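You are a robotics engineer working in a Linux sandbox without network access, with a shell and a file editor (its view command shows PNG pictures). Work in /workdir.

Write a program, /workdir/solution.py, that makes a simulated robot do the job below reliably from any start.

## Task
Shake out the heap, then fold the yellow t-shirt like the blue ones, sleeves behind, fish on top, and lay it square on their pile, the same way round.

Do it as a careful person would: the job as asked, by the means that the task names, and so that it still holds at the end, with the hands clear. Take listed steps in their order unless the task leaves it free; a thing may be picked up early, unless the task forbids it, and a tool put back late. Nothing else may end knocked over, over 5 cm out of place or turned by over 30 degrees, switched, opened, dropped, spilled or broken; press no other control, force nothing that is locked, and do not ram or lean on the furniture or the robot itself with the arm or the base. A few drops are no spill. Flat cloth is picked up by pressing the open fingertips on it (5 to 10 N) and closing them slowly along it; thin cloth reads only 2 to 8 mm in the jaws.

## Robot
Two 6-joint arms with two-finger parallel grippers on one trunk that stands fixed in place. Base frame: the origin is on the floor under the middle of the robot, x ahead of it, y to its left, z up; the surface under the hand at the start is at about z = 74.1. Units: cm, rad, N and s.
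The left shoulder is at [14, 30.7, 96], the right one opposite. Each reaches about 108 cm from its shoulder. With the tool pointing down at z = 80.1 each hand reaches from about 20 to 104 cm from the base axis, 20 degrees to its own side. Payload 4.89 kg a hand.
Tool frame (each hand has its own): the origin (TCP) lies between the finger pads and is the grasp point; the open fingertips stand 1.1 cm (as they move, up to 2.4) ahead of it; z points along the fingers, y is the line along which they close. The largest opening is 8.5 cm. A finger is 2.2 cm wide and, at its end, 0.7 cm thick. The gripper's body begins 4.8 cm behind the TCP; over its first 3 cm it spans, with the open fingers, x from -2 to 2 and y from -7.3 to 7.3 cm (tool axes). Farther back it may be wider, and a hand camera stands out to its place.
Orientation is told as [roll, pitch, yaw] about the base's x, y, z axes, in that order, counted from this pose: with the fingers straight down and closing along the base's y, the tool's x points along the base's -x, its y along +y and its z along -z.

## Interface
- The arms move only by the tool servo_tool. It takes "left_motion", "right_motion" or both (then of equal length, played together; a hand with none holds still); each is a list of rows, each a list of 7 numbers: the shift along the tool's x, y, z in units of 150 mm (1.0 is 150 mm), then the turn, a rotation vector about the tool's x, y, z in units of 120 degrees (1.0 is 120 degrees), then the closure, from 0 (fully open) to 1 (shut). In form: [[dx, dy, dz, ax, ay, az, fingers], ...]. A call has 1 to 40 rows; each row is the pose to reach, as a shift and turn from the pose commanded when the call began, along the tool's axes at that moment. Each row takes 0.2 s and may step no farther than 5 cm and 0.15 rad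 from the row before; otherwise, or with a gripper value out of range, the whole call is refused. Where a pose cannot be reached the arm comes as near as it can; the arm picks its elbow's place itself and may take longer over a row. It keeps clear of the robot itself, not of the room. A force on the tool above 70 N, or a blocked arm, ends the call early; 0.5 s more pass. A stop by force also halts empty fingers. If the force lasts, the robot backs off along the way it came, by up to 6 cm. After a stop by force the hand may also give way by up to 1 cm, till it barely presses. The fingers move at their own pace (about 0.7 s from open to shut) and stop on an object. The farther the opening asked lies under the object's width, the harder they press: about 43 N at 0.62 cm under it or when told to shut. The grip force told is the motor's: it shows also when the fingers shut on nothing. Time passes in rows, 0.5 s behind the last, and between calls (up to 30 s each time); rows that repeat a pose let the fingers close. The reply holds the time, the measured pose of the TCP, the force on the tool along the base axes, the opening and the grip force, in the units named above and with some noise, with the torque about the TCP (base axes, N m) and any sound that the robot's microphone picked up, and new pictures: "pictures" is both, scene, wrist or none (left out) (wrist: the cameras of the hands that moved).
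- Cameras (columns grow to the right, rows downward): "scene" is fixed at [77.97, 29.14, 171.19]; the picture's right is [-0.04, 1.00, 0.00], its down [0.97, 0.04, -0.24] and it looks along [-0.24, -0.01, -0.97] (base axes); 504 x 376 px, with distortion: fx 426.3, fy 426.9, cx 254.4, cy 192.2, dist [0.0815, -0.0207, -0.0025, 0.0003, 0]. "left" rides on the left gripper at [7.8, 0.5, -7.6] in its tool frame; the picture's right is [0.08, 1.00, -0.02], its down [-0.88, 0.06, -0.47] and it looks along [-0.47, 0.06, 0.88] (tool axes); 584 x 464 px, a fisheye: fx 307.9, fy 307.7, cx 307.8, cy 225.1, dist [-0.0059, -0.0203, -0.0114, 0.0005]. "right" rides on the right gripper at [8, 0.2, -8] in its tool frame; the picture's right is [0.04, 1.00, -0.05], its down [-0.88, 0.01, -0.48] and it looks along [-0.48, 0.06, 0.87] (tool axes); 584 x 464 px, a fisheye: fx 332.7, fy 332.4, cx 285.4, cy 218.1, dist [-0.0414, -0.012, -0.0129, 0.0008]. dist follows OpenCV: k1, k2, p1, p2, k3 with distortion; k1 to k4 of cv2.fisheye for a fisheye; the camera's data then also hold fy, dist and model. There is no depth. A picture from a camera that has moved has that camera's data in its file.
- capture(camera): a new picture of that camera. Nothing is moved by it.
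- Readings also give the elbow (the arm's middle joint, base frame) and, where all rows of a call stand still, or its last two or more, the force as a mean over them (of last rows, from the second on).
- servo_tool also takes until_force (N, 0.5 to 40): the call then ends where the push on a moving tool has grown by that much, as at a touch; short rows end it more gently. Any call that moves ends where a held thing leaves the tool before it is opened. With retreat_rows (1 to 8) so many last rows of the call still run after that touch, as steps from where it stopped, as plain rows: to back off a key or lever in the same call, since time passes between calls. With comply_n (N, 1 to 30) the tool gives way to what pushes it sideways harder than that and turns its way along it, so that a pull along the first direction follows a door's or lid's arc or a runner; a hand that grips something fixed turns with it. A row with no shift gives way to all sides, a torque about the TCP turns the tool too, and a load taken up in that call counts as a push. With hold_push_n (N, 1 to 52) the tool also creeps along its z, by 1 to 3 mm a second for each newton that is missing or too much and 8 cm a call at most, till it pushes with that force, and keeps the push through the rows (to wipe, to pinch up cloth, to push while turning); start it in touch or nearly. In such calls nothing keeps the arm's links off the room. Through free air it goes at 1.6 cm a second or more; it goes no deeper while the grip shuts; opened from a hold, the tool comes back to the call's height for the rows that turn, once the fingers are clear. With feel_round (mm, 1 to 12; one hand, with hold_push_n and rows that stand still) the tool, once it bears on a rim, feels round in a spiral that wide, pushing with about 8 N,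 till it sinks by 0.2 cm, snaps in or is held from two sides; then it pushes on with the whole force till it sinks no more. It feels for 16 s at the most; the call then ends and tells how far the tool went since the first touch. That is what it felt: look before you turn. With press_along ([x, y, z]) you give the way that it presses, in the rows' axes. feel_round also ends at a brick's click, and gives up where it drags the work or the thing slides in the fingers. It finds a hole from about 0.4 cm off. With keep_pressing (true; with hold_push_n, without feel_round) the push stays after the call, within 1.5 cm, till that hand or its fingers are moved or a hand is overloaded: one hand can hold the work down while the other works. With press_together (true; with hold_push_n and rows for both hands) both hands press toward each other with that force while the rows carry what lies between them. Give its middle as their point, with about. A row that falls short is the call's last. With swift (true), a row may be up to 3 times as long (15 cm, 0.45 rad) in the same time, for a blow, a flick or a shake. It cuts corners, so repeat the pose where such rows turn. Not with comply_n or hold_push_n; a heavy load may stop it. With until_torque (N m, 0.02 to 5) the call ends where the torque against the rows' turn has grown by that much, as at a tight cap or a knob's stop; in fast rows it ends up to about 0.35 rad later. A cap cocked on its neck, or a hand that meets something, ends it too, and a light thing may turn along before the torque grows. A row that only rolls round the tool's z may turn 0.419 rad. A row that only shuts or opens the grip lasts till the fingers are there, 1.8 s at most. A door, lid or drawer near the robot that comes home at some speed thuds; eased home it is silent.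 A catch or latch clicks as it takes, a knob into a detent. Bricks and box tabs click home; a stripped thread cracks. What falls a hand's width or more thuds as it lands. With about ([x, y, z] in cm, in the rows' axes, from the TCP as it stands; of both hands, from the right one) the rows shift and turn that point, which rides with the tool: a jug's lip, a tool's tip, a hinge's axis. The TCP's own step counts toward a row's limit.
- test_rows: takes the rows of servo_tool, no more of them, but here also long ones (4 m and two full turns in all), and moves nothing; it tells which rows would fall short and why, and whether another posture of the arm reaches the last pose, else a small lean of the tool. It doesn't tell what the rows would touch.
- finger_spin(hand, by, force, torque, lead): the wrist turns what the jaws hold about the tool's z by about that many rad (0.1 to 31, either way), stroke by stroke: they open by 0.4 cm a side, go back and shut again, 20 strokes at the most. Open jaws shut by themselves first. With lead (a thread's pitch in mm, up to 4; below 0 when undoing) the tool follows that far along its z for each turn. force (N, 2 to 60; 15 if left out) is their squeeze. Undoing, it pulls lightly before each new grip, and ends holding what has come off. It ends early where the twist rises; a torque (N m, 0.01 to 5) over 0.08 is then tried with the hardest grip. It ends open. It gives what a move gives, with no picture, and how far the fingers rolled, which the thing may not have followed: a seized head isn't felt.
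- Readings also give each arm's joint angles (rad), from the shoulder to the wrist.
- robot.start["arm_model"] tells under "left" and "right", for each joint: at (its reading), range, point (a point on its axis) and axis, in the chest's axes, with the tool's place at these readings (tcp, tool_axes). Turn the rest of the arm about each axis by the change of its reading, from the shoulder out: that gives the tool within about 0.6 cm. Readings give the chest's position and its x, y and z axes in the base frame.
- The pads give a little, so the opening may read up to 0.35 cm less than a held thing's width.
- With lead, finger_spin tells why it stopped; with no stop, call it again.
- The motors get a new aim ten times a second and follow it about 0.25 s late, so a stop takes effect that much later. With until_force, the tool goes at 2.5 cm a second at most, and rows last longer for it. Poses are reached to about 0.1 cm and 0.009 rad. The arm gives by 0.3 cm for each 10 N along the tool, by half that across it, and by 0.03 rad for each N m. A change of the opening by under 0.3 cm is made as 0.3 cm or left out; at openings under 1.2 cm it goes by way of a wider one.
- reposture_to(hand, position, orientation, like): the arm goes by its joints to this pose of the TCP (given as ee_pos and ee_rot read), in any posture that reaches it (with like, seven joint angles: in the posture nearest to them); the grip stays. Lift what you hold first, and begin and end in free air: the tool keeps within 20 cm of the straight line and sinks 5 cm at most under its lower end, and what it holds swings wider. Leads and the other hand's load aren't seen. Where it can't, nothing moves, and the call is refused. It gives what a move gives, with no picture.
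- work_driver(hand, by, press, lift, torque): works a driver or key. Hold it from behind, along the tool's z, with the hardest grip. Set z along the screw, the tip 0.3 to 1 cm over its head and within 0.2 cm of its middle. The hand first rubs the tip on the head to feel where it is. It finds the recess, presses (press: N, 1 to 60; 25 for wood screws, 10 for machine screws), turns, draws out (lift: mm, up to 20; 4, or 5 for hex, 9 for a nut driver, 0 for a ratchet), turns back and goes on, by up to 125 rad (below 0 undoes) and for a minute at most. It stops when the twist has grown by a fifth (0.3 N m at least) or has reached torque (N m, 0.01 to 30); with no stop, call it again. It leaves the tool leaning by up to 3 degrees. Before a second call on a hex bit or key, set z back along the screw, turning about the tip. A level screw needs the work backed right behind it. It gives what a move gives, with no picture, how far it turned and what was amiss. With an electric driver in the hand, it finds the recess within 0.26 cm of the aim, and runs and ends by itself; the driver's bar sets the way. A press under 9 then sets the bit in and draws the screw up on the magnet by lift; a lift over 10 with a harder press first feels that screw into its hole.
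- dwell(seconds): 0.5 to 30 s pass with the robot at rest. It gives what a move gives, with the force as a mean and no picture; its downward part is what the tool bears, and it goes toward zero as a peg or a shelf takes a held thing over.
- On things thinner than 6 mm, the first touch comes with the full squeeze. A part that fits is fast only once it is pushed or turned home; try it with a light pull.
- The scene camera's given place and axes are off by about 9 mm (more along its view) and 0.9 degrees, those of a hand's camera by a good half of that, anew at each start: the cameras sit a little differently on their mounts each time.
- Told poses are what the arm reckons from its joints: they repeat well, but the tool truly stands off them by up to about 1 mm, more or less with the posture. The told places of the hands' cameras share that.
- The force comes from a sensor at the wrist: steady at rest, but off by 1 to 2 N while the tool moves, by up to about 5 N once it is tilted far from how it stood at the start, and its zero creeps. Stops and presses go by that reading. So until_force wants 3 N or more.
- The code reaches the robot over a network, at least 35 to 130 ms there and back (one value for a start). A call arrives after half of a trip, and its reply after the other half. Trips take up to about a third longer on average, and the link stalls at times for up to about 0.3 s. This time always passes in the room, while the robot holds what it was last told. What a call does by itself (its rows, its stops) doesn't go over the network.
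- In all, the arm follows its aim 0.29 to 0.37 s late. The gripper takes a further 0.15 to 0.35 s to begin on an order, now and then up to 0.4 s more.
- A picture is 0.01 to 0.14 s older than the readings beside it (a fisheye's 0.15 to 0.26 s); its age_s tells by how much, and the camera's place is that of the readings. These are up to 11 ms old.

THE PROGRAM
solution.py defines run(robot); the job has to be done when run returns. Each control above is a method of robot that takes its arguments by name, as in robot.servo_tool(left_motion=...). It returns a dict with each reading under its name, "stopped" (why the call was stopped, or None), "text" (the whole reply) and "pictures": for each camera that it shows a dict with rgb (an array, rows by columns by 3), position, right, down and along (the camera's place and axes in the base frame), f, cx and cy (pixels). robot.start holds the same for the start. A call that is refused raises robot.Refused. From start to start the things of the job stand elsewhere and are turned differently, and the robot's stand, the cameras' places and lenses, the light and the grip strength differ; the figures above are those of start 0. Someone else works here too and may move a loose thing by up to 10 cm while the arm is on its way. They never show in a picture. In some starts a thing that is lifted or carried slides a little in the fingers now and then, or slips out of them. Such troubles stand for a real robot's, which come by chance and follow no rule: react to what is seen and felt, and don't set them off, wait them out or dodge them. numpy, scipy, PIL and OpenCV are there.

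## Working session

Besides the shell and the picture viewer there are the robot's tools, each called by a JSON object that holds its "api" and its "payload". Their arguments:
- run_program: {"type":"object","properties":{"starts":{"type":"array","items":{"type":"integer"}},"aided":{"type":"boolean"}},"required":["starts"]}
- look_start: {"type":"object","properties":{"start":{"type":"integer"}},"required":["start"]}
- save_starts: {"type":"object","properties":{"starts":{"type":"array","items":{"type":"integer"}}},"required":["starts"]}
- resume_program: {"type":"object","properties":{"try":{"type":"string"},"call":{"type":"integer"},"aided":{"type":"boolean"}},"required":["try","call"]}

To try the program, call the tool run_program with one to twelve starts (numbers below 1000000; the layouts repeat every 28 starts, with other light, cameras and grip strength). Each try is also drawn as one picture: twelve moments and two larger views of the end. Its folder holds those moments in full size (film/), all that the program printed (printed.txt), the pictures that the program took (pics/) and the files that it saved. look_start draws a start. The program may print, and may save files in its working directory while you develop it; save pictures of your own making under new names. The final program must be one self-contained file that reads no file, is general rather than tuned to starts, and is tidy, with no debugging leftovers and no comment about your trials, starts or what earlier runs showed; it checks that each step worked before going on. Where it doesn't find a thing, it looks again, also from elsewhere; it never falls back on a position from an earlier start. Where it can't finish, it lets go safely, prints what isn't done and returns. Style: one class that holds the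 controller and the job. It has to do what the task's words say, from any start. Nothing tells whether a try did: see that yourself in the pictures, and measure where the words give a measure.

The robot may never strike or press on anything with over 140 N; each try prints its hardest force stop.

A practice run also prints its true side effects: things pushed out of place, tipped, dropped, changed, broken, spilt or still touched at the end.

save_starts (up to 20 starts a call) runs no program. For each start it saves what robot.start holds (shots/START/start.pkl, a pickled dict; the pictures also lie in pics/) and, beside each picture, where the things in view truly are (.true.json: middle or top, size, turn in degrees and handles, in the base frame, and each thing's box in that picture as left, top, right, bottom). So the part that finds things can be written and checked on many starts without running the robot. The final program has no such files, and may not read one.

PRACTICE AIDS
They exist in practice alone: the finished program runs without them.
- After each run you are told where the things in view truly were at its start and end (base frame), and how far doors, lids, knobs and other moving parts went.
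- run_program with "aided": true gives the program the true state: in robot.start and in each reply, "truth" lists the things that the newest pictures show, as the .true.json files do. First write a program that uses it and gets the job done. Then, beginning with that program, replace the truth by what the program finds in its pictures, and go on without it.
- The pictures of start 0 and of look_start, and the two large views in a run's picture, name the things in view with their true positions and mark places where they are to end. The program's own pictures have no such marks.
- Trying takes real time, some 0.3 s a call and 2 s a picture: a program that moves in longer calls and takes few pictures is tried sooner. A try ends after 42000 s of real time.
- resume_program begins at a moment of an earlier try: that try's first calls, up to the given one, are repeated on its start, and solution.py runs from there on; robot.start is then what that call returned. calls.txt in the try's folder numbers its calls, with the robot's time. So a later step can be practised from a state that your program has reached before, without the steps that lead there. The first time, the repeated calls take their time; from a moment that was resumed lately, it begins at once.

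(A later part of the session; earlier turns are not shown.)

```bash
cd /workdir; cat src/a_core.py src/b_survey.py
```

```text
"""Shakes out the yellow t-shirt, folds it like the blue ones and lays it on their pile.

Lengths are in cm and angles in rad, in the base frame. A hand's pose is the vector
[x, y, z, yaw, lean_x, lean_y, closure]: the fingers point down, turned by yaw, and are then tipped
toward the lean vector by its length.
"""
import cv2
import numpy as np
from scipy import ndimage, optimize
from scipy.spatial import cKDTree
from scipy.spatial.transform import Rotation

LEFT, RIGHT = HANDS = ("left", "right")
SIDE = {LEFT: 1, RIGHT: -1}
UP = np.array([0.0, 0.0, 1.0])
FINGERS_DOWN = np.diag([-1.0, 1.0, -1.0])
FULL_GAP = 8.5
WRIST_TURN = 2.95  # how far a hand can turn either way from the plane of its arm
LOOKING_SWERVES = {LEFT: (-1.7, -1.25, -0.8), RIGHT: (0.5, 0.0, -0.5)}  # sides from which to see a hanging shirt
CELL = 0.2  # side of a cell of the maps of the table
YELLOW = np.array([0.16, 0.6, -0.25])  # the tints of yellow cloth, until those of the shirt have been seen
LOFT = 0.75  # how far a folded shirt's highest part stands over its print
SPLAY = 0.35  # how far two hands that work side by side lean away from each other

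# One half of a t-shirt's outline, from the nape to the hem: across from its middle, and up from its hem.
# It is that of a shirt that folds to FOLDED_LENGTH, and is scaled to what is seen.
NAPE, COLLAR, SHOULDER, SLEEVE_TIP, CUFF, ARMPIT, HEM_CORNER, HEM = HALF_SHIRT = np.array(
    [[0.0, 41.3], [5.4, 42.5], [13.8, 39.0], [23.8, 32.0], [19.1, 24.8], [15.5, 25.4], [15.7, 0.0], [0.0, 0.0]])
FOLDED_LENGTH = 22.2
OPEN_AREA = 1400.0


def unit(vector):
    return np.asarray(vector, float) / (np.linalg.norm(vector) + 1e-12)


def heading(angle):
    return np.array([np.cos(angle), np.sin(angle)])


def bearing(vector):
    return float(np.arctan2(vector[1], vector[0]))


def left_of(vector):
    return np.array([-vector[1], vector[0]])


def wrapped(angle, period=2 * np.pi):
    return (angle + period / 2) % period - period / 2


def distance(a, b):
    return float(np.linalg.norm(np.subtract(a, b)))


def resampled(line, step):
    run = np.concatenate([[0], np.cumsum(np.linalg.norm(np.diff(line, axis=0), axis=1))])
    return np.stack([np.interp(np.arange(0, run[-1], step), run, column) for column in np.transpose(line)], 1)


def both_sides(half):
    return np.vstack([half[:0:-1] * [-1, 1], half])


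def placed(frame, points):
    """Where points of the shirt lie, given its frame [x and y of the hem's middle, bearing of the collar, scale]."""
    up = heading(frame[2])
    return frame[:2] + frame[3] * np.asarray(points) @ [-left_of(up), up]


def unplaced(frame, spots):
    up = heading(frame[2])
    return (spots - frame[:2]) @ np.transpose([-left_of(up), up]) / frame[3]


class ShirtFolder:
    def __init__(self, robot):
        self.robot = robot
        self.reading = robot.start
        self.closure = {hand: 0.0 for hand in HANDS}
        chest = np.array(robot.start["chest position"], float)
        self.base = {hand: chest + robot.start["arm_model"][hand]["point"][0] for hand in HANDS}
        self.table = chest[2] - 22.0  # a working height to look at, until the top has been touched
        self.white = {}
        self.yellow = dict.fromkeys(HANDS, YELLOW)
        self.mount_error = np.zeros(6)
        self.origin = self.ahead = self.side = None
        self.pile = None
        self.obstacles = np.zeros((0, 2))

    # ---------------------------------------------------------------- moving

    @staticmethod
    def axes(pose):
        tipped = Rotation.from_rotvec(pose[..., [5, 4, 3]] * [1, -1, 0]) * Rotation.from_rotvec(UP * pose[..., 3:4])
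        return tipped.as_matrix() @ FINGERS_DOWN

    @staticmethod
    def fingertips(gap):
        """How far the fingertips stand ahead of the TCP at this opening."""
        link = 5.715
        return 2.4 - link * (1 - np.sqrt(1 - (gap / (2 * link) - 0.103) ** 2))

    def pose(self, hand):
        axes = Rotation.from_euler("xyz", self.reading[hand + "_ee_rot"]).as_matrix() @ FINGERS_DOWN
        lean = unit(axes[:2, 2]) * np.arccos(np.clip(-axes[2, 2], -1, 1))
        upright = Rotation.from_rotvec([-lean[1], lean[0], 0.0]).as_matrix() @ axes
        place = np.array(self.reading[hand + "_ee_pos"])
        pan = self.posture(hand, place, lean[None])[0][0]
        return np.array([*place, pan + wrapped(bearing(-upright[:, 0]) - pan), *lean, self.closure[hand]])

    def over(self, spot, height, yaw=0.0, lean=(0.0, 0.0), closure=0.0):
        """The pose at this height over a spot of the table."""
        return np.array([spot[0], spot[1], self.table + height, yaw, lean[0], lean[1], closure])

    def tips_over(self, spot, height, yaw, lean=(0.0, 0.0), gap=0.0):
        """The pose that has the middle of the fingertips at this height over a spot of the table."""
        pose = self.over(spot, height, yaw, lean, 1 - gap / FULL_GAP)
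        pose[:3] -= self.fingertips(gap) * self.axes(pose)[:, 2]
        return pose

    @staticmethod
    def moved(pose, by=(0.0, 0.0), rise=0.0, closure=None):
        pose = pose + [by[0], by[1], rise, 0, 0, 0, 0]
        if closure is not None:
            pose[6] = closure
        return pose

    def gap(self, hand):
        return self.reading[hand + "_finger_gap"]

    def holds(self, hand):
        return self.closure[hand] == 1 and self.gap(hand) > 0.05

    def outward(self, hand, spot):
        return unit(np.asarray(spot)[:2] - self.base[hand][:2])

    def posture(self, hand, place, leans):
        """With the TCP at this place, for each of the leans: the arm's bearing, and how much farther it could stretch."""
        tilt = np.linalg.norm(leans, axis=1, keepdims=True) + 1e-9
        fingers = np.hstack([leans * np.sin(tilt) / tilt, -np.cos(tilt)])
        wrist = place - 24.2 * fingers - self.base[hand]
        offset = 13.4 if hand == LEFT else -13.4
        radius = np.maximum(np.hypot(wrist[:, 0], wrist[:, 1]), 14.0)
        pan = np.arctan2(wrist[:, 1], wrist[:, 0]) + np.arcsin(offset / radius)
        normal = np.stack([-np.sin(pan), np.cos(pan), 0 * pan], 1)
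        link = np.cross(fingers, normal)
        link *= 10.0 / np.linalg.norm(link, axis=1, keepdims=True)
        return pan, 80.8 - np.linalg.norm(wrist - link + offset * normal, axis=1)

    def within_reach(self, hand, pose, most=1.0):
        """The pose leaned outward and turned back just enough to be reached, and the reach that is then to spare."""
        leans = pose[4:6] + np.arange(0, most + 0.004, 0.008)[:, None] * (1.3 * self.outward(hand, pose) - pose[4:6])
        pans, spare = self.posture(hand, pose[:3], leans)
        best = int(np.argmax(np.minimum(spare, 0)))
        yaw = np.clip(pose[3], pans[best] - WRIST_TURN, pans[best] + WRIST_TURN)
        return np.array([*pose[:3], yaw, *leans[best], pose[6]]), spare[best]

    def path(self, ways, pace, turn):
        """Rows of poses through the waypoints, in step for all hands that move."""
        rows = {hand: [] for hand in ways}
        last = {hand: self.pose(hand) for hand in ways}
        shares = np.linspace(0, 1, 25)
        count = len(next(iter(ways.values())))
        for leg, step in enumerate(np.broadcast_to(pace, count)):
            lines, cost = {}, np.full(len(shares) - 1, 1e-6)
            for hand in ways:
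                goal = ways[hand][leg]
                lines[hand] = np.array([self.within_reach(hand, last[hand] + share * (goal - last[hand]))[0]
                                        for share in shares])
                change = np.diff(lines[hand], axis=0)
                turns = Rotation.from_matrix(self.axes(lines[hand]))
                turning = (turns[:-1].inv() * turns[1:]).magnitude()
                cost = np.max([cost, np.linalg.norm(change[:, :3], axis=1) / step, turning / turn], axis=0)
                last[hand] = goal
            total = np.concatenate([[0], np.cumsum(cost)])
            marks = np.linspace(0, total[-1], int(np.ceil(total[-1])) + 1)[1:]
            for hand, line in lines.items():
                rows[hand] += list(np.stack([np.interp(marks, total, column) for column in line.T], 1))
        return rows

    def move(self, ways, pace=4.6, swift=False, **options):
        """Takes the hands through their waypoints; tells whether they got to the end."""
        ways = {hand: np.atleast_2d(way) for hand, way in ways.items()}
        rows = self.path(ways, pace, 0.4 if swift else 0.135)
        for first in range(0, len(next(iter(rows.values()))), 40):
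            motions = {}
            for hand, poses in rows.items():
                start = self.pose(hand)
                into_tool = self.axes(start).T
                motions[hand + "_motion"] = [
                    [*(into_tool @ (pose[:3] - start[:3]) / 15).tolist(),
                     *(Rotation.from_matrix(into_tool @ self.axes(pose)).as_rotvec(degrees=True) / 120).tolist(),
                     float(np.clip(round(pose[6], 4), 0, 1))]
                    for pose in poses[first:first + 40]]
                self.closure[hand] = motions[hand + "_motion"][-1][6]
            self.reading = self.robot.servo_tool(**motions, **options, **({"swift": True} if swift else {}))
            if self.reading["stopped"] or any(distance(self.pose(hand)[:3], poses[first:first + 40][-1][:3]) > 1.5
                                              for hand, poses in rows.items()):
                return False
        return True

    def set_jaws(self, hand, closure):
        self.closure[hand] = closure
        self.reading = self.robot.servo_tool(**{hand + "_motion": [[0.0] * 6 + [closure]]})

    # ---------------------------------------------------------------- seeing

    def picture(self, hand):
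        """A picture of a hand's camera, with the tool's axes at that moment."""
        reply = self.robot.capture(camera=hand)
        return dict(reply["pictures"][hand], hand=hand, tool=self.axes(self.pose(hand)))

    def project(self, picture, points, mount_error=None):
        """Column and row at which a hand's fisheye shows the points, and whether it shows them."""
        if mount_error is None:
            mount_error = self.mount_error * (picture["hand"] == LEFT)
        twist = Rotation.from_rotvec(picture["tool"] @ mount_error[3:]).as_matrix()
        camera = twist @ np.stack([picture["right"], picture["down"], picture["along"]], 1)
        local = (points - picture["position"] - picture["tool"] @ mount_error[:3]) @ camera
        radius = np.hypot(local[..., 0], local[..., 1]) + 1e-9
        angle = np.arctan2(radius, local[..., 2])
        scale = angle * np.polyval([*picture["dist"][::-1], 1.0], angle * angle) / radius
        column = picture["cx"] + picture["f"] * scale * local[..., 0]
        row = picture["cy"] + picture["fy"] * scale * local[..., 1]
        rows, columns = picture["rgb"].shape[:2]
        return column, row, (angle < 1.0) & (column >= 0) & (column <= columns - 1) & (row >= 0) & (row <= rows - 1)

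    def tints(self, picture):
        """Per pixel: red over green, green over blue and brightness, as logarithms against the table's colour.

        A fourth value is above zero for the yellow shirt's colour, which pales where the light falls on it.
        """
        colours = cv2.GaussianBlur(picture["rgb"].astype(np.float32), (0, 0), 0.7) / self.white[picture["hand"]]
        red, green, blue = np.moveaxis(np.log(colours + 0.03), 2, 0)
        warmth, depth, brightness = self.yellow[picture["hand"]]
        likeness = np.min([(green - blue) / depth - np.interp(green - brightness, [-0.7, 0.0, 0.4], [0.62, 0.55, 0.25]),
                           (green - blue) * (warmth / depth + 0.3) - (red - green), red - green + 0.1], axis=0)
        return np.dstack([red - green, green - blue, green, np.sign(likeness)]).astype(np.float32)

    @staticmethod
    def is_yellow(tints):
        return tints[..., 3] > 0

    @staticmethod
    def is_red(tints):
        return (tints[..., 0] > 0.4) & (tints[..., 0] - tints[..., 1] > 0.3)

    @staticmethod
    def is_blue(tints):
        return tints[..., 0] + tints[..., 1] < -0.24

    @staticmethod
    def largest(mask):
        labels, count = ndimage.label(mask)
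        return labels == 1 + np.argmax(np.bincount(labels.ravel())[1:]) if count else mask

    @staticmethod
    def outline_of(mask, spots):
        """The clockwise edge of a patch of cells."""
        contours, _ = cv2.findContours(mask.astype(np.uint8), cv2.RETR_EXTERNAL, cv2.CHAIN_APPROX_NONE)
        cells = max(contours, key=len)[:, 0]
        outline = resampled(ndimage.gaussian_filter1d(spots[cells[:, 1], cells[:, 0]], 1.5, axis=0, mode="wrap"), 0.4)
        return outline[::-1] if cv2.contourArea(outline.astype(np.float32), True) > 0 else outline

    def top_view(self, picture, middle, half, height, cell=CELL):
        """The picture's tints on a level plane: the cells' places, their tints, and which cells are in view."""
        steps = np.arange(-half, half, cell)
        spots = np.stack(np.meshgrid(middle[0] + steps, middle[1] + steps, indexing="ij"), -1)
        column, row, seen = self.project(picture, np.dstack([spots, np.full(spots.shape[:2], self.table + height)]))
        tints = cv2.remap(self.tints(picture), column.astype(np.float32), row.astype(np.float32), cv2.INTER_LINEAR)
        return spots, tints * seen[..., None], seen

    def spot(self, depth, offset):
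        """The spot that lies so deep behind the table's near edge and so far left of the right arm's foot."""
        return self.origin + depth * self.ahead + offset * self.side

    def depth(self, spots):
        return (spots - self.origin) @ self.ahead

    def offset(self, spots):
        return (spots - self.origin) @ self.side

    def viewpoint(self, hand, spot, height, yaw=0.0):
        """A pose from which the hand's camera sees the spot from above, clear of the fingers."""
        pose = self.over(spot + 3 * heading(yaw), height, yaw, -0.2 * heading(yaw))
        while self.within_reach(hand, pose, most=0.1)[1] < 0:
            pose = self.moved(pose, -self.outward(hand, pose), -0.3)
        return pose

    def rest_pose(self):
        """Where the right hand waits, out of the left one's way."""
        return self.over(self.base[RIGHT][:2] + [42.0, -8.0], 32.0, 0.4)

    def look_from(self, hand, pose, **others):
        ways = {name: [goal] * 3 for name, goal in {hand: pose, **others}.items()}
        self.move(ways)
        return self.picture(hand)

    # ---------------------------------------------------------------- the table and the pile

    def survey(self):
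        """Finds the table's colour, near edge and height, and the pile."""
        spots = {LEFT: self.base[LEFT][:2] + [54.0, 0.0], RIGHT: self.base[RIGHT][:2] + [52.0, 38.0]}
        self.move({hand: [self.viewpoint(hand, spots[hand], 42.0)] * 3 for hand in HANDS})
        pictures = {hand: self.picture(hand) for hand in HANDS}
        for hand in HANDS:
            self.white[hand] = self.table_colour(pictures[hand], spots[hand] + [8.0, 8.0])
        self.find_edge(pictures.values())
        self.move({RIGHT: self.rest_pose()})
        self.table = self.touch(self.bare_spot(pictures[LEFT]), 5.5)
        self.find_edge(pictures.values())
        self.yellow = {hand: self.shirt_colour(pictures[hand]) for hand in HANDS}
        self.note("yellow", self.yellow)
        for picture in (pictures[RIGHT], pictures[LEFT], None):
            self.pile = self.pile_in(picture or self.picture(RIGHT), self.spot(30.0, 45.0), 45.0, 4.0)
            if self.pile:
                break
        else:
            raise RuntimeError("the pile of blue t-shirts was not found")
        self.locate_pile()
        self.pile["height"] = self.touch(self.pile["centre"], 8.5) - self.table + LOFT / 2
        self.note("touch", self.pile["height"])
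        self.calibrate()
        self.locate_pile()
        self.find_obstacles()

    def table_colour(self, picture, middle):
        steps = np.arange(-18.0, 18.0)
        points = np.stack(np.meshgrid(middle[0] + steps, middle[1] + steps, [self.table]), -1).reshape(-1, 3)
        column, row, seen = self.project(picture, points)
        colours = picture["rgb"][row[seen].astype(int), column[seen].astype(int)].astype(float)
        palest = colours.min(1)
        pale = colours[palest >= np.percentile(palest, 60)]
        unclipped = pale[pale.max(1) < 252]
        return np.median(unclipped if len(unclipped) > 40 else pale, axis=0)

    def shirt_colour(self, picture):
        """The tints of the yellowest patch on the table."""
        spots, tints, _ = self.top_view(picture, self.spot(30.0, 60.0), 45.0, 2.0, 0.5)
        on_table = (self.depth(spots) > 2) & (tints[..., 2] > -1.3)
        yellowness = ndimage.median_filter((tints[..., 1] - np.abs(tints[..., 0])) * on_table, 11)
        labels, _ = ndimage.label(yellowness > 0.65 * yellowness.max())
        patch = labels == labels.flat[np.argmax(yellowness)]
        return np.median(tints[patch], axis=0)[:3] if yellowness.max() > 0.2 else YELLOW

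    def find_edge(self, pictures):
        """The table's near edge is the line with the clearest step from dark floor to pale top."""
        slants = np.radians(np.arange(-30, 30.1, 0.5))
        depths = np.arange(20.0, 66.0, 0.25)
        score = 0
        for picture in pictures:
            paleness = np.log(cv2.GaussianBlur(picture["rgb"].min(2).astype(np.float32), (0, 0), 1) + 10)
            y = picture["position"][1] + np.arange(-30.0, 30.0)
            x = depths[None, :, None] - np.tan(slants)[:, None, None] * (y - 25.0)
            column, row, seen = self.project(picture, np.stack(np.broadcast_arrays(x, y, self.table), -1))
            level = ndimage.map_coordinates(paleness, [row, column], order=1)
            score = score + (np.clip(level[:, 4:] - level[:, :-4], -0.4, 0.4) * (seen[:, 4:] & seen[:, :-4])).sum(2)
        slant, depth = np.unravel_index(np.argmax(score), score.shape)
        self.ahead = heading(slants[slant])
        self.side = left_of(self.ahead)
        on_edge = np.array([depths[depth + 2], 25.0])
        self.origin = on_edge + self.side * ((self.base[RIGHT][:2] - on_edge) @ self.side)

    def bare_spot(self, picture):
        spots, tints, seen = self.top_view(picture, self.spot(20.0, self.offset(self.base[LEFT][:2])), 32.0, 0.0, 0.5)
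        bare = seen & (np.abs(tints[..., :2]).max(2) < 0.2) & (tints[..., 2] > -0.7) & (self.depth(spots) > 0)
        room = ndimage.distance_transform_edt(np.pad(ndimage.binary_closing(bare), 1))[1:-1, 1:-1]
        return spots[np.unravel_index(np.argmax(room), room.shape)]

    def touch(self, spot, height):
        """Lowers the left fingertips from this height until they touch, and tells at which z they did."""
        low = self.within_reach(LEFT, self.over(spot, height, closure=0.5))[0]
        self.move({LEFT: [self.moved(low, rise=14.0), low]})
        self.move({LEFT: self.moved(low, rise=-5.9)}, pace=0.15, until_force=5)
        if not self.reading["stopped"]:
            raise RuntimeError("the height of the table or the pile could not be felt")
        felt = self.pose(LEFT)[2] - self.fingertips(self.gap(LEFT)) - 0.05
        self.move({LEFT: self.moved(self.pose(LEFT), rise=20.0)})
        return felt

    def pile_in(self, picture, middle, half, height):
        """The top blue shirt as the picture shows it, or None."""
        spots, tints, _ = self.top_view(picture, middle, half, height - LOFT - 0.7)
        blue = ndimage.binary_opening(self.is_blue(tints) & (tints[..., 2] > -1.3), iterations=2)
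        shirt = ndimage.binary_fill_holes(self.largest(blue & (self.depth(spots) > -3)))
        fish = self.largest(self.is_red(tints) & shirt)
        if shirt.sum() * CELL ** 2 < 200 or fish.sum() * CELL ** 2 < 10:
            return None
        centre, _, angle = cv2.minAreaRect(spots[shirt].astype(np.float32))
        along = max((heading(np.radians(angle + quarter)) for quarter in (0, 90)),
                    key=lambda direction: np.ptp(spots[shirt] @ direction))
        redness = np.clip(tints[..., 0], 0, 0.5) * ndimage.binary_dilation(fish, iterations=4)
        return dict(centre=np.array(centre), along=along * np.sign(along @ self.ahead), height=height,
                    length=np.ptp(spots[shirt] @ along), width=np.ptp(spots[shirt] @ left_of(along)),
                    fish=np.tensordot(redness, spots, 2) / redness.sum(), print=fish.sum(),
                    outline=self.outline_of(shirt, spots))

    def calibrate(self):
        """Sights the pile's fish from several sides, to learn how the left camera really sits."""
        face = self.pile["height"] - LOFT
        for _ in range(3):
            sightings = []
            for yaw, height in ((0.0, 36.0), (-1.6, 30.0), (-1.6, 17.0), (0.0, 17.0), (1.6, 17.0), (1.6, 30.0)):
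                picture = self.look_from(LEFT, self.viewpoint(LEFT, self.pile["fish"], height, yaw))
                spots, tints, _ = self.top_view(picture, self.pile["fish"], 18.0, face, 0.1)
                fish = ndimage.binary_dilation(self.largest(self.is_red(tints)), iterations=8)
                rim = ndimage.binary_dilation(fish, iterations=8) & ~fish
                if fish.sum() > 1500 and self.is_blue(tints)[rim].mean() > 0.85:
                    redness = np.clip(tints[..., 0], 0, 0.5) * fish
                    self.pile["fish"] = np.tensordot(redness, spots, 2) / redness.sum()
                    place = np.array([*self.pile["fish"], self.table + face])
                    sightings.append((picture, np.array(self.project(picture, place)[:2])))
            if len(sightings) < 3:
                continue

            def misfit(guess):
                errors = [np.array(self.project(picture, np.append(guess[:2], place[2]), guess[2:])[:2]) - pixel
                          for picture, pixel in sightings]
                return np.concatenate([*errors, 0.4 * guess[2:] / [0.4, 0.4, 0.8, 0.006, 0.006, 0.006]])

            fit = optimize.least_squares(misfit, [*place[:2], *np.zeros(6)], x_scale=[1] * 5 + [0.02] * 3)
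            self.note("calib", len(sightings), fit.x.round(3).tolist(), np.abs(fit.fun).max())
            if np.abs(fit.fun).max() < 3.0:
                self.mount_error = fit.x[2:]
                return

    def locate_pile(self):
        for height, yaw in ((36.0, 0.0), (44.0, -0.6), (44.0, 0.6)):
            picture = self.look_from(LEFT, self.viewpoint(LEFT, self.pile["fish"], height, yaw), right=self.rest_pose())
            pile = self.pile_in(picture, self.pile["fish"], 32.0, self.pile["height"])
            if pile:
                self.pile = pile
                self.note("pile", self.pile)
                return
        raise RuntimeError("the pile of blue t-shirts was not found")

    def find_obstacles(self):
        """Notes the edges of what else stands at the back of the table."""
        middle = self.spot(48.0, self.pile_border() + 12.0)
        picture = self.look_from(LEFT, self.viewpoint(LEFT, middle, 44.0, bearing(self.ahead)))
        spots, tints, seen = self.top_view(picture, middle, 30.0, 0.0, 0.5)
        shirts = ndimage.binary_dilation(self.is_yellow(tints) | self.is_blue(tints) | ~seen, iterations=9)
        edges = ndimage.gaussian_gradient_magnitude(tints[..., 2], 1.0) > 0.055
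        self.obstacles = spots[edges & ~shirts & (np.abs(self.depth(spots) - 50.0) < 15.0)]

    def on_pile(self, spots):
        """Spots as seen from the pile's middle: to its left, and toward its collar."""
        return (spots - self.pile["centre"]) @ np.transpose([left_of(self.pile["along"]), self.pile["along"]])

    def off_pile(self, spots):
        """How far the spots lie outside the pile."""
        beyond = np.abs(self.on_pile(spots)) - [self.pile["width"] / 2, self.pile["length"] / 2]
        return np.linalg.norm(np.maximum(beyond, 0), axis=-1)

    def ground(self, spot, margin=0.0):
        """The height of what lies under a spot: the pile's or none."""
        return self.pile["height"] * (self.off_pile(np.asarray(spot)[:2]) <= margin)

    def pile_border(self):
        """The offset at which the free part of the table begins."""
        pile = self.pile
        return self.offset(pile["centre"]) + 0.5 * (
            pile["length"] * abs(pile["along"] @ self.side) + pile["width"] * abs(pile["along"] @ self.ahead))
```

```bash
cd /workdir; cat src/c_pinch.py src/d_air.py
```

```text
    # ---------------------------------------------------------------- the shirt's outline

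    def cloth_in(self, picture, middle, height=0.6):
        """The yellow shirt as the picture shows it on the table, or None."""
        spots, tints, seen = self.top_view(picture, middle, 48.0, height)
        on_table = self.depth(spots) > -0.5
        vivid = tints[..., :2] @ [-1, 1] > 0.75 * self.yellow[picture["hand"]][:2] @ [-1, 1]
        yellow = ndimage.binary_opening(self.is_yellow(tints) & (on_table | vivid & (self.depth(spots) > -8)))
        red = ndimage.binary_opening(self.is_red(tints) & on_table)
        between = (ndimage.binary_dilation(yellow, iterations=4) & ndimage.binary_dilation(red, iterations=4)
                   & (tints[..., 0] + tints[..., 1] > 0.35))
        labels, _ = ndimage.label(yellow | red | between)
        sizes = np.bincount(labels[yellow & vivid & (tints[..., 2] > -1.2)], minlength=1)
        if sizes.max() * CELL ** 2 < 60:
            return None
        mask = ndimage.binary_fill_holes(labels == np.argmax(sizes))
        blue = self.largest(ndimage.binary_opening(self.is_blue(tints) & (tints[..., 2] > -1.3) & on_table, iterations=3))
        return dict(spots=spots[mask], outline=self.outline_of(mask, spots), area=mask.sum() * CELL ** 2,
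                    centre=spots[mask].mean(0), fish=spots[red & mask],
                    blue=spots[blue & (self.off_pile(spots) < 12.0)], picture=picture)

    def find_cloth(self, near, height=0.6):
        """Looks for the yellow shirt from above, first at this spot, until it is in the middle of the view."""
        border = self.pile_border()
        elsewhere = [self.spot(25.0, border + 25.0), self.spot(25.0, border - 5.0), self.spot(35.0, border + 55.0)]
        for _ in range(7):
            picture = self.look_from(LEFT, self.viewpoint(LEFT, near, 44.0, bearing(self.ahead)),
                                     right=self.rest_pose())
            cloth = self.cloth_in(picture, near, height)
            if cloth and distance(cloth["centre"], near) < 9:
                return cloth
            if not cloth and not elsewhere:
                break
            near = cloth["centre"] if cloth else elsewhere.pop(0)
        raise RuntimeError("the yellow t-shirt was not found on the table")

    @staticmethod
    def shows_fish(cloth):
        return len(cloth["fish"]) * CELL ** 2 > 0.6

    @staticmethod
    def fitted(frame, points, outline):
        """The frame near this one that brings the points of the shirt onto the outline."""
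        dense = resampled(outline, 0.1)
        normals = np.gradient(ndimage.gaussian_filter1d(dense, 5, axis=0), axis=0)[:, ::-1] * [10, -10]
        tree, scale = cKDTree(dense), frame[3]
        for spread in np.repeat([2.0, 1.0, 0.5], 4):
            spots = placed(frame, points)
            misses, nearest = tree.query(spots)
            normal, arm = normals[nearest], spots - frame[:2]
            slopes = np.column_stack([normal, (normal * left_of(arm.T).T).sum(1), (normal * arm).sum(1)])
            weight = 1 / (1 + (misses / spread) ** 2)
            errors = ((dense[nearest] - spots) * normal).sum(1)
            frame = frame + np.linalg.lstsq(np.vstack([slopes * weight[:, None], np.diag([0.1, 0.1, 1.0, 60.0])]),
                                            [*(errors * weight), 0, 0, 0, 60.0 * (scale - frame[3])], rcond=None)[0]
        return frame

    @staticmethod
    def misfit(frame, line, outline):
        """How far a stretch of the shirt's edge lies from the outline, on average."""
        return np.minimum(cKDTree(outline).query(placed(frame, resampled(line, 0.4)))[0], 3.0).mean()

    def match(self, cloth, line):
        """The frame in which this stretch of the shirt's edge best follows the outline, and its misfit."""
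        outline, scale = cloth["outline"], self.pile["length"] / FOLDED_LENGTH
        points = resampled(line, 0.4 / scale)
        windows = outline[(np.arange(len(outline))[:, None] + np.arange(len(points))) % len(outline)] @ [1, 1j]
        model = scale * (points - points.mean(0)) @ [1, 1j]
        middles = windows.mean(1)
        turns = np.exp(1j * np.angle((windows - middles[:, None]) @ model.conj()))
        hems = middles - turns * scale * (points.mean(0) @ [1, 1j])
        rough = np.abs(windows - middles[:, None] - turns[:, None] * model).mean(1)
        starts = np.flatnonzero(rough == ndimage.minimum_filter1d(rough, 9, mode="wrap"))
        frames = [self.fitted(np.array([hems[start].real, hems[start].imag, np.angle(1j * turns[start]), scale]),
                              points, outline) for start in starts[np.argsort(rough[starts])[:6]]]
        return min(((frame, self.misfit(frame, line, outline)) for frame in frames), key=lambda fit: fit[1])

    def find_top(self, cloth):
        """The frame of the shirt's top, from its shoulders and one sleeve, and its misfit."""
        line = np.array([*both_sides(HALF_SHIRT[:3]), SLEEVE_TIP, CUFF, ARMPIT, (ARMPIT + HEM_CORNER) / 2])
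        return min((self.match(cloth, stretch) for stretch in (line, line[::-1] * [-1, 1])), key=lambda fit: fit[1])

    def find_body(self, cloth):
        """The frame of the shirt lying open, from all of its edge but the sleeves, and its misfit."""
        body, top = both_sides(HALF_SHIRT[:4:-1])[::-1], both_sides(HALF_SHIRT[:3])
        frame = self.match(cloth, body)[0]
        frame = self.fitted(frame, np.vstack([resampled(body, 0.4), resampled(top, 0.4)]), cloth["outline"])
        return frame, max(self.misfit(frame, line, cloth["outline"]) for line in (body, top))

    @staticmethod
    def edge(cloth, frame, point, way):
        """How far the cloth extends this way from a point of the shirt; 0 if it is not there."""
        away = unplaced(frame, cloth["outline"]) - point
        reaches = away[np.abs(away @ left_of(way)) < 0.8] @ way
        return reaches.max() if len(reaches) else 0.0

    # ---------------------------------------------------------------- taking hold and letting go

    def is_clear(self, pose):
        """Whether the camera and the knuckles stay off the table and the pile."""
        corners = np.array([[10.0, 2.3, -6.6], [10.0, -2.3, -6.6], [0.0, 6.5, -4.0], [0.0, -6.5, -4.0], [-11.5, 0.0, -14.0]])
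        return all(corner[2] > self.table + self.ground(corner, 1.5) + 0.6
                   for corner in pose[:3] + corners @ self.axes(pose).T)

    def is_possible(self, hand, pose):
        nearest, spare = self.within_reach(hand, pose, most=0.0)
        return spare > 0.3 and nearest[3] == pose[3] and self.is_clear(pose)

    def grip_pose(self, grip, gap, rise=0.0, rub=0.0):
        """A pose of a pinch: one fingertip pins the cloth at the root, the other is this far from it."""
        scoop = 0.7 * grip["thickness"] / grip["gap"]
        height = grip["ground"] + 0.05 + 1.1 * np.sin(np.linalg.norm(grip["lean"])) + scoop * (gap / 2 + 0.7) + rise
        return self.tips_over(grip["root"] - gap / 2 * grip["sweep"] + rub * left_of(grip["sweep"]), height,
                              grip["yaw"], grip["lean"] + scoop * grip["sweep"], gap)

    def plan_grip(self, hand, root, inward, gap, swerves, yaw_near=0.0, thickness=0.3, splay=None):
        """A pinch that sweeps an edge of the cloth against the root, inward or within the swerves of that.

        It is as straight and upright as the arm's reach allows, but leans toward splay. None if there is none.
        """
        choices = [(swerve, lean) for swerve in np.arange(swerves[0], swerves[1] + 0.01, 0.1)
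                   for lean in np.arange(0.0 if splay is None else self.P["splay"], 0.76, 0.05)]
        for swerve, lean in sorted(choices, key=lambda choice: abs(choice[0]) + 3 * choice[1] ** 2):
            sweep = heading(bearing(inward) + swerve)
            if self.ground(root - gap * sweep, 1.4) > self.ground(root, 1.4):
                continue
            wanted = yaw_near + wrapped(bearing(sweep) - np.pi / 2 - yaw_near, np.pi)
            toward = left_of(sweep) * np.sign(left_of(sweep) @ (self.outward(hand, root) if splay is None else splay))
            for yaw in (wanted, wanted - np.pi * np.sign(wanted)):
                grip = dict(root=root, sweep=sweep, gap=gap, yaw=yaw, lean=lean * toward, thickness=thickness,
                            ground=self.ground(root, 1.4))
                if all(self.is_possible(hand, self.grip_pose(grip, opening)) for opening in (gap, 0.0)):
                    return grip
        return None

    def pinch(self, grips):
        """Sets the open fingertips down, closes them along the cloth and lifts a little; tells whether they hold."""
        if not all(grips.values()):
            return False
        above, ways = {}, {}
        for hand, grip in grips.items():
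            gap = grip["gap"]
            apart = 6.0 * SIDE[hand] * self.side * (len(grips) - 1)
            above[hand] = [self.moved(self.grip_pose(grip, gap, 20.0), apart), self.grip_pose(grip, gap, 8.0)]
            ways[hand] = [self.grip_pose(grip, gap, rise) for rise in (3.0, 0.8, 0.0)]
            ways[hand] += [self.grip_pose(grip, gap * share, rub=0.06 * (-1) ** count)
                           for count, share in enumerate((0.8, 0.6, 0.4, 0.2, 0.0, 0.0, 0.0))]
            ways[hand] += [self.grip_pose(grip, 0.0, rise) for rise in (0.15, 1.5)]
        return self.move(above) and self.carry(ways)

    def carry(self, ways, **options):
        """Moves hands that hold the cloth; tells whether they arrived with it."""
        return self.move(ways, **options) and all(self.holds(hand) for hand in ways)

    def let_go(self, directions, gap=3.0, stroke=2.5, sink=0.0):
        """Opens the hands and draws them off in these directions, which strokes down the edges they held."""
        ways = {}
        for hand, direction in directions.items():
            pose = self.moved(self.pose(hand), closure=1 - gap / FULL_GAP)
            dip = abs(self.axes(pose)[2, 1]) * gap / 2
            ways[hand] = [self.moved(pose, by * direction, dip + rise) for by, rise in (
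                (0.15, 0.0), (0.3, 0.0), (0.5, 0.0), (0.9, 0.0), (0.5 + stroke / 2, 0.1 - sink), (stroke, 0.6 - 1.6 * sink),
                (stroke + 1, 3.5), (stroke + 1, 12.0))]
        self.move(ways)

    def put_down(self):
        """After a mishap: opens the hands, lowering the shirt onto the table first if it hangs from one."""
        high = [hand for hand in HANDS if self.holds(hand) and self.pose(hand)[2] > self.table + 14.0][:1]
        for hand in HANDS:
            if hand not in high and (self.closure[hand] == 1 or self.pose(hand)[2] < self.table + 12.0):
                self.set_jaws(hand, 0.4)
                pose = self.pose(hand)
                self.move({hand: self.moved(pose, -4.0 * pose[4:6], max(0.0, self.table + 22.0 - pose[2]))})
        spot = self.hanging_spot() + 10.0 * self.side
        for hand in high:
            aside = {RIGHT: self.rest_pose(), LEFT: self.over(self.base[LEFT][:2] + [45.0, 30.0], 35.0)}
            self.move({other: aside[other] for other in HANDS if other != hand})
            yaw = bearing(self.outward(hand, spot))
            self.move({hand: [self.over(spot - 5.0 * self.side, 50.0, yaw, closure=1.0),
                              self.over(spot, 13.0, yaw, closure=1.0)]})
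            self.set_jaws(hand, 0.0)
            self.move({hand: self.moved(self.pose(hand), -3.0 * heading(yaw), 15.0)})
        return spot

    # ---------------------------------------------------------------- shaking out

    def hanging_spot(self):
        """A spot well over the table that both hands reach, as far from the pile as they can."""
        offset = self.pile_border() + 15.0
        while distance(self.spot(24.0, offset), self.base[RIGHT][:2]) > 87.0:
            offset -= 1.0
        return self.spot(24.0, offset)

    def side_pose(self, hand, place, swerve, back=0.0, closure=0.0):
        """The hand nearly level, pointing at the place from so far back."""
        yaw = bearing(self.outward(hand, self.hanging_spot())) + swerve
        tilt = (1.2 if hand == LEFT else 1.33) - 0.008 * back
        return np.array([*(place[:2] - back * heading(yaw)), place[2], yaw, *(tilt * heading(yaw)), closure])

    def silhouette(self, picture):
        """The hanging shirt in a picture: its mask, and its shading within the mask."""
        tints = self.tints(picture)
        yellow = ndimage.binary_closing(ndimage.binary_opening(self.is_yellow(tints), iterations=2), iterations=2)
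        mask = ndimage.binary_fill_holes(self.largest(yellow))
        shading = np.clip(tints[..., 2] - np.median(tints[..., 2][mask]), -0.7, 0.7) if mask.any() else 0.0
        return cv2.GaussianBlur(np.dstack([mask, 1.5 * shading * mask]).astype(np.float32), (0, 0), 1.5)

    def sample(self, picture, image, points):
        column, row, _ = self.project(picture, points.reshape(len(points), -1, 3))
        values = cv2.remap(image, column.astype(np.float32), row.astype(np.float32), cv2.INTER_LINEAR)
        return values.reshape(*points.shape[:-1], -1)

    def low_ends(self, picture, silhouette, top):
        """The lowest ends of the hanging shirt, put on the upright plane through top that faces the camera."""
        across = np.array([*left_of(unit((top - picture["position"])[:2])), 0.0])
        drops = np.arange(12.0, min(58.0, top[2] - self.table - 12), CELL)
        plane = top + np.arange(-20, 20, CELL)[:, None, None] * across - drops[None, :, None] * UP
        mask = self.sample(picture, silhouette, plane)[..., 0] > 0.5
        lowest = ndimage.gaussian_filter1d((mask * np.arange(len(drops))).max(1).astype(float), 2.0)
        ends = (lowest == ndimage.maximum_filter1d(lowest, 21)) & (lowest > max(lowest.max() - 1.5 / CELL, 0))
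        return [plane[column, np.flatnonzero(mask[column])[-1]] for column in np.flatnonzero(ends & mask.any(1))]

    def lowest_tip(self, pictures, top):
        """Where to take the hanging shirt's lowest end. Its range is that at which the pictures agree on it."""
        silhouettes = [self.silhouette(picture) for picture in pictures]
        camera = np.array(pictures[1]["position"])
        found = []
        for end in self.low_ends(pictures[1], silhouettes[1], top):
            ray = unit(end - camera)
            aside, above = np.meshgrid(np.arange(-3.6, 3.7, CELL), np.arange(-1.4, 4.1, CELL))
            patch = aside[..., None] * unit([*left_of(ray[:2]), 0.0]) + above[..., None] * UP
            weight = np.exp(-(aside ** 2 + (above - 1) ** 2) / 10)
            scales = 1 + np.arange(-16, 16, 0.4) / distance(end, camera)
            points = camera + scales[:, None, None, None] * (end + patch - camera)
            looks = [self.sample(picture, image, points) for picture, image in zip(pictures, silhouettes)]
            cost = sum(np.sqrt((np.square(look - looks[1]).sum(-1) * weight).sum((1, 2)) / weight.sum())
                       for look in looks)
            best = np.argmin(cost)
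            held = (looks[1][best, ..., 0] > 0.5) & (above < 2.0) & (np.abs(aside) < 2.6)
            tip = points[best][held].mean(0) + UP * (1.7 - above[held].mean())
            found.append((cost[best] + 0.1 * tip[2], tip))
        return min(found, key=lambda entry: entry[0])[1] if found else None

    def take_lowest(self, hand, holder):
        """The free hand looks at the hanging shirt from three sides and takes its lowest end."""
        swerves = list(LOOKING_SWERVES[hand])
        eye = np.array([*self.hanging_spot(), self.pose(hand)[2]])
        for attempt in range(2):
            top = self.pose(holder)[:3]
            pictures = []
            for swerve in swerves:
                if pictures or attempt:
                    self.move({hand: [self.side_pose(hand, eye, swerve, 24.0)] * 2}, pace=6.0, swift=True)
                pictures.append(self.picture(hand))
                ends = self.low_ends(pictures[-1], self.silhouette(pictures[-1]), top)
                if ends:
                    eye = eye + UP * (min(end[2] for end in ends) - pictures[-1]["position"][2])
                    eye[2] = max(eye[2], self.table + 20.0)
                if not self.holds(holder):
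                    return False
            swerves.reverse()
            tip = self.lowest_tip(pictures, top)
            if tip is None or tip[2] < self.table + 17.0:
                continue
            easiest = -0.6 if hand == LEFT else 0.0
            inward = 0.5 * np.sin(bearing(top - tip) - bearing(self.outward(hand, top)) - easiest)
            self.note("tip", hand, tip.round(1), inward)
            for swerve, deep in ((easiest + inward, 0.4), (easiest - 0.6 * np.sign(inward), 1.0)):
                way = [self.side_pose(hand, tip, swerve, back, 0.15) for back in (11.0, 1.5, -deep)]
                way += [self.moved(way[-1], rise=0.12 * (row % 2), closure=1.0) for row in range(1, 7)]
                if self.carry({hand: way}):
                    return self.holds(holder)
                self.move({hand: self.side_pose(hand, tip, swerve, 14.0)})
        return False

    def hanging_pose(self, hand, height=72.0, back=0.0):
        """The hand holding the shirt up over the hanging spot."""
        spot = self.hanging_spot()
        toward = self.outward(hand, spot)
        if hand == LEFT:
            return self.over(spot + back * self.side, height, -0.7, 0.7 * heading(bearing(toward) - 0.03 * back), 1.0)
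        return self.over(spot - (2.0 + back) * toward, height - 2.0, bearing(toward), (1.05 - 0.02 * back) * toward, 1.0)

    def watching_pose(self, hand, height):
        return self.side_pose(hand, np.array([*self.hanging_spot(), self.table + height]), LOOKING_SWERVES[hand][0], 24.0)

    def hand_over(self, giver, taker):
        """Raises the end that the taker holds, and lets the shirt hang from it alone."""
        ways = {giver: self.hanging_pose(giver, 55.0, 16.0), taker: self.hanging_pose(taker, 57.0, 5.0)}
        if not self.move(ways) or not self.holds(taker):
            return False
        opened = [self.moved(self.hanging_pose(giver, 55.0, back), closure=0.0) for back in (16.2, 16.4, 16.6, 17.0, 26.0)]
        waiting = [self.hanging_pose(taker, height, 5.0) for height in (57.2, 57.4, 57.6, 58.0, 64.0)]
        self.move({giver: opened + [self.watching_pose(giver, 29.0)] * 2, taker: waiting + [self.hanging_pose(taker)] * 2})
        return self.holds(taker)

    def hang_by_two_ends(self):
        """From a hold of the left hand, the hands in turn take the lowest end, until they hold two far corners."""
        holder, taker = LEFT, RIGHT
        self.move({LEFT: [self.moved(self.pose(LEFT), rise=22.0), self.hanging_pose(LEFT)],
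                   RIGHT: [self.watching_pose(RIGHT, 35.0)] * 2})
        for turn in range(4):
            if turn and not self.hand_over(taker, holder):
                return None
            if not self.holds(holder) or not self.take_lowest(taker, holder):
                return None
            span = distance(self.pose(LEFT)[:3], self.pose(RIGHT)[:3])
            self.note("span", span)
            if span > (2.1, 2.1, 2.0, 0.0)[turn] * self.pile["length"]:
                break
            holder, taker = taker, holder
        return span

    def shake(self):
        strokes = [(-3.0, 5.0), (0.0, -6.0), (-3.0, 5.0), (0.0, -6.0), (-3.0, 5.0), (0.0, 0.0)]
        return self.carry({hand: [self.moved(self.pose(hand), by * self.ahead, rise) for by, rise in strokes]
                           for hand in HANDS}, pace=14.0, swift=True)

    def lay_away(self, span):
        """Shakes the shirt between the hands and lays it down with its free edge toward the robot."""
        offset = self.pile_border() + 4.0 + span / 2
        stations = ((14.0, 46.0), (3.0, 37.0), (7.0, 31.5), (34.0, 6.0), (37.0, 4.0))
        ways = {hand: [self.over(self.spot(depth, offset + SIDE[hand] * span / 2), height,
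                                 bearing(self.ahead) - 1.4 * SIDE[hand], closure=1.0) for depth, height in stations]
                for hand in HANDS}
        for pose in ways[RIGHT]:
            while not self.is_clear(self.within_reach(RIGHT, pose)[0]):
                pose[2] += 0.5
        if not (self.carry({hand: ways[hand][0] for hand in HANDS}) and self.shake()
                and self.carry({hand: ways[hand][1:] for hand in HANDS})):
            return self.put_down()
        self.let_go({LEFT: unit(self.ahead + self.side), RIGHT: -self.side}, gap=5.0)
        return self.spot(24.0, offset)

    def take_heap(self, heap):
        """The left hand takes the top of the heap."""
        spot = self.find_cloth(heap["centre"], 4.0)["centre"]
        for height in (6.2, 4.2, 2.7):
            pose = self.over(spot, self.ground(spot, 4.0) + height, closure=0.35)
            self.move({LEFT: self.moved(pose, rise=12.0)})
            shutting = [self.moved(pose, rise=rise, closure=1.0) for rise in (0.15, 0.3, 0.45, 0.6, 0.75, 4.0)]
            if self.carry({LEFT: [pose, *shutting]}):
                return True
        return False

    def take_edge(self, cloth, spots):
        """The left hand takes the cloth's edge at the first of these spots that it can get at."""
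        for spot in spots:
            spot = min(cloth["outline"], key=lambda point: distance(point, spot))
            inward = unit(cloth["spots"][np.linalg.norm(cloth["spots"] - spot, axis=1) < 4.0].mean(0) - spot)
            grip = self.plan_grip(LEFT, spot + 2.5 * inward, inward, 4.0, (-0.8, 0.8))
            if grip:
                return self.pinch({LEFT: grip})
        return False

    @staticmethod
    def corners(cloth, direction):
        """The sharp corners of the cloth's outline, beginning with the one farthest in this direction."""
        points = cloth["outline"] @ [1, 1j]
        turns = np.angle((points - np.roll(points, 8)) / (np.roll(points, -8) - points))
        sharp = (turns == ndimage.maximum_filter1d(turns, 25, mode="wrap")) & (turns >= min(0.85, turns.max()))
        return sorted(cloth["outline"][sharp], key=lambda corner: -corner @ direction)

    def shake_out(self, cloth, direction):
        """Lifts the shirt, shakes it between two far corners and lays it down; tells where it then lies.

        The left hand begins at the corner in this direction, or with no direction at the top of the heap.
        """
        if not (self.take_heap(cloth) if direction is None else self.take_edge(cloth, self.corners(cloth, direction))):
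            self.put_down()
            return cloth["centre"]
        span = self.hang_by_two_ends()
        return self.lay_away(span + 2.2) if span else self.put_down()
```

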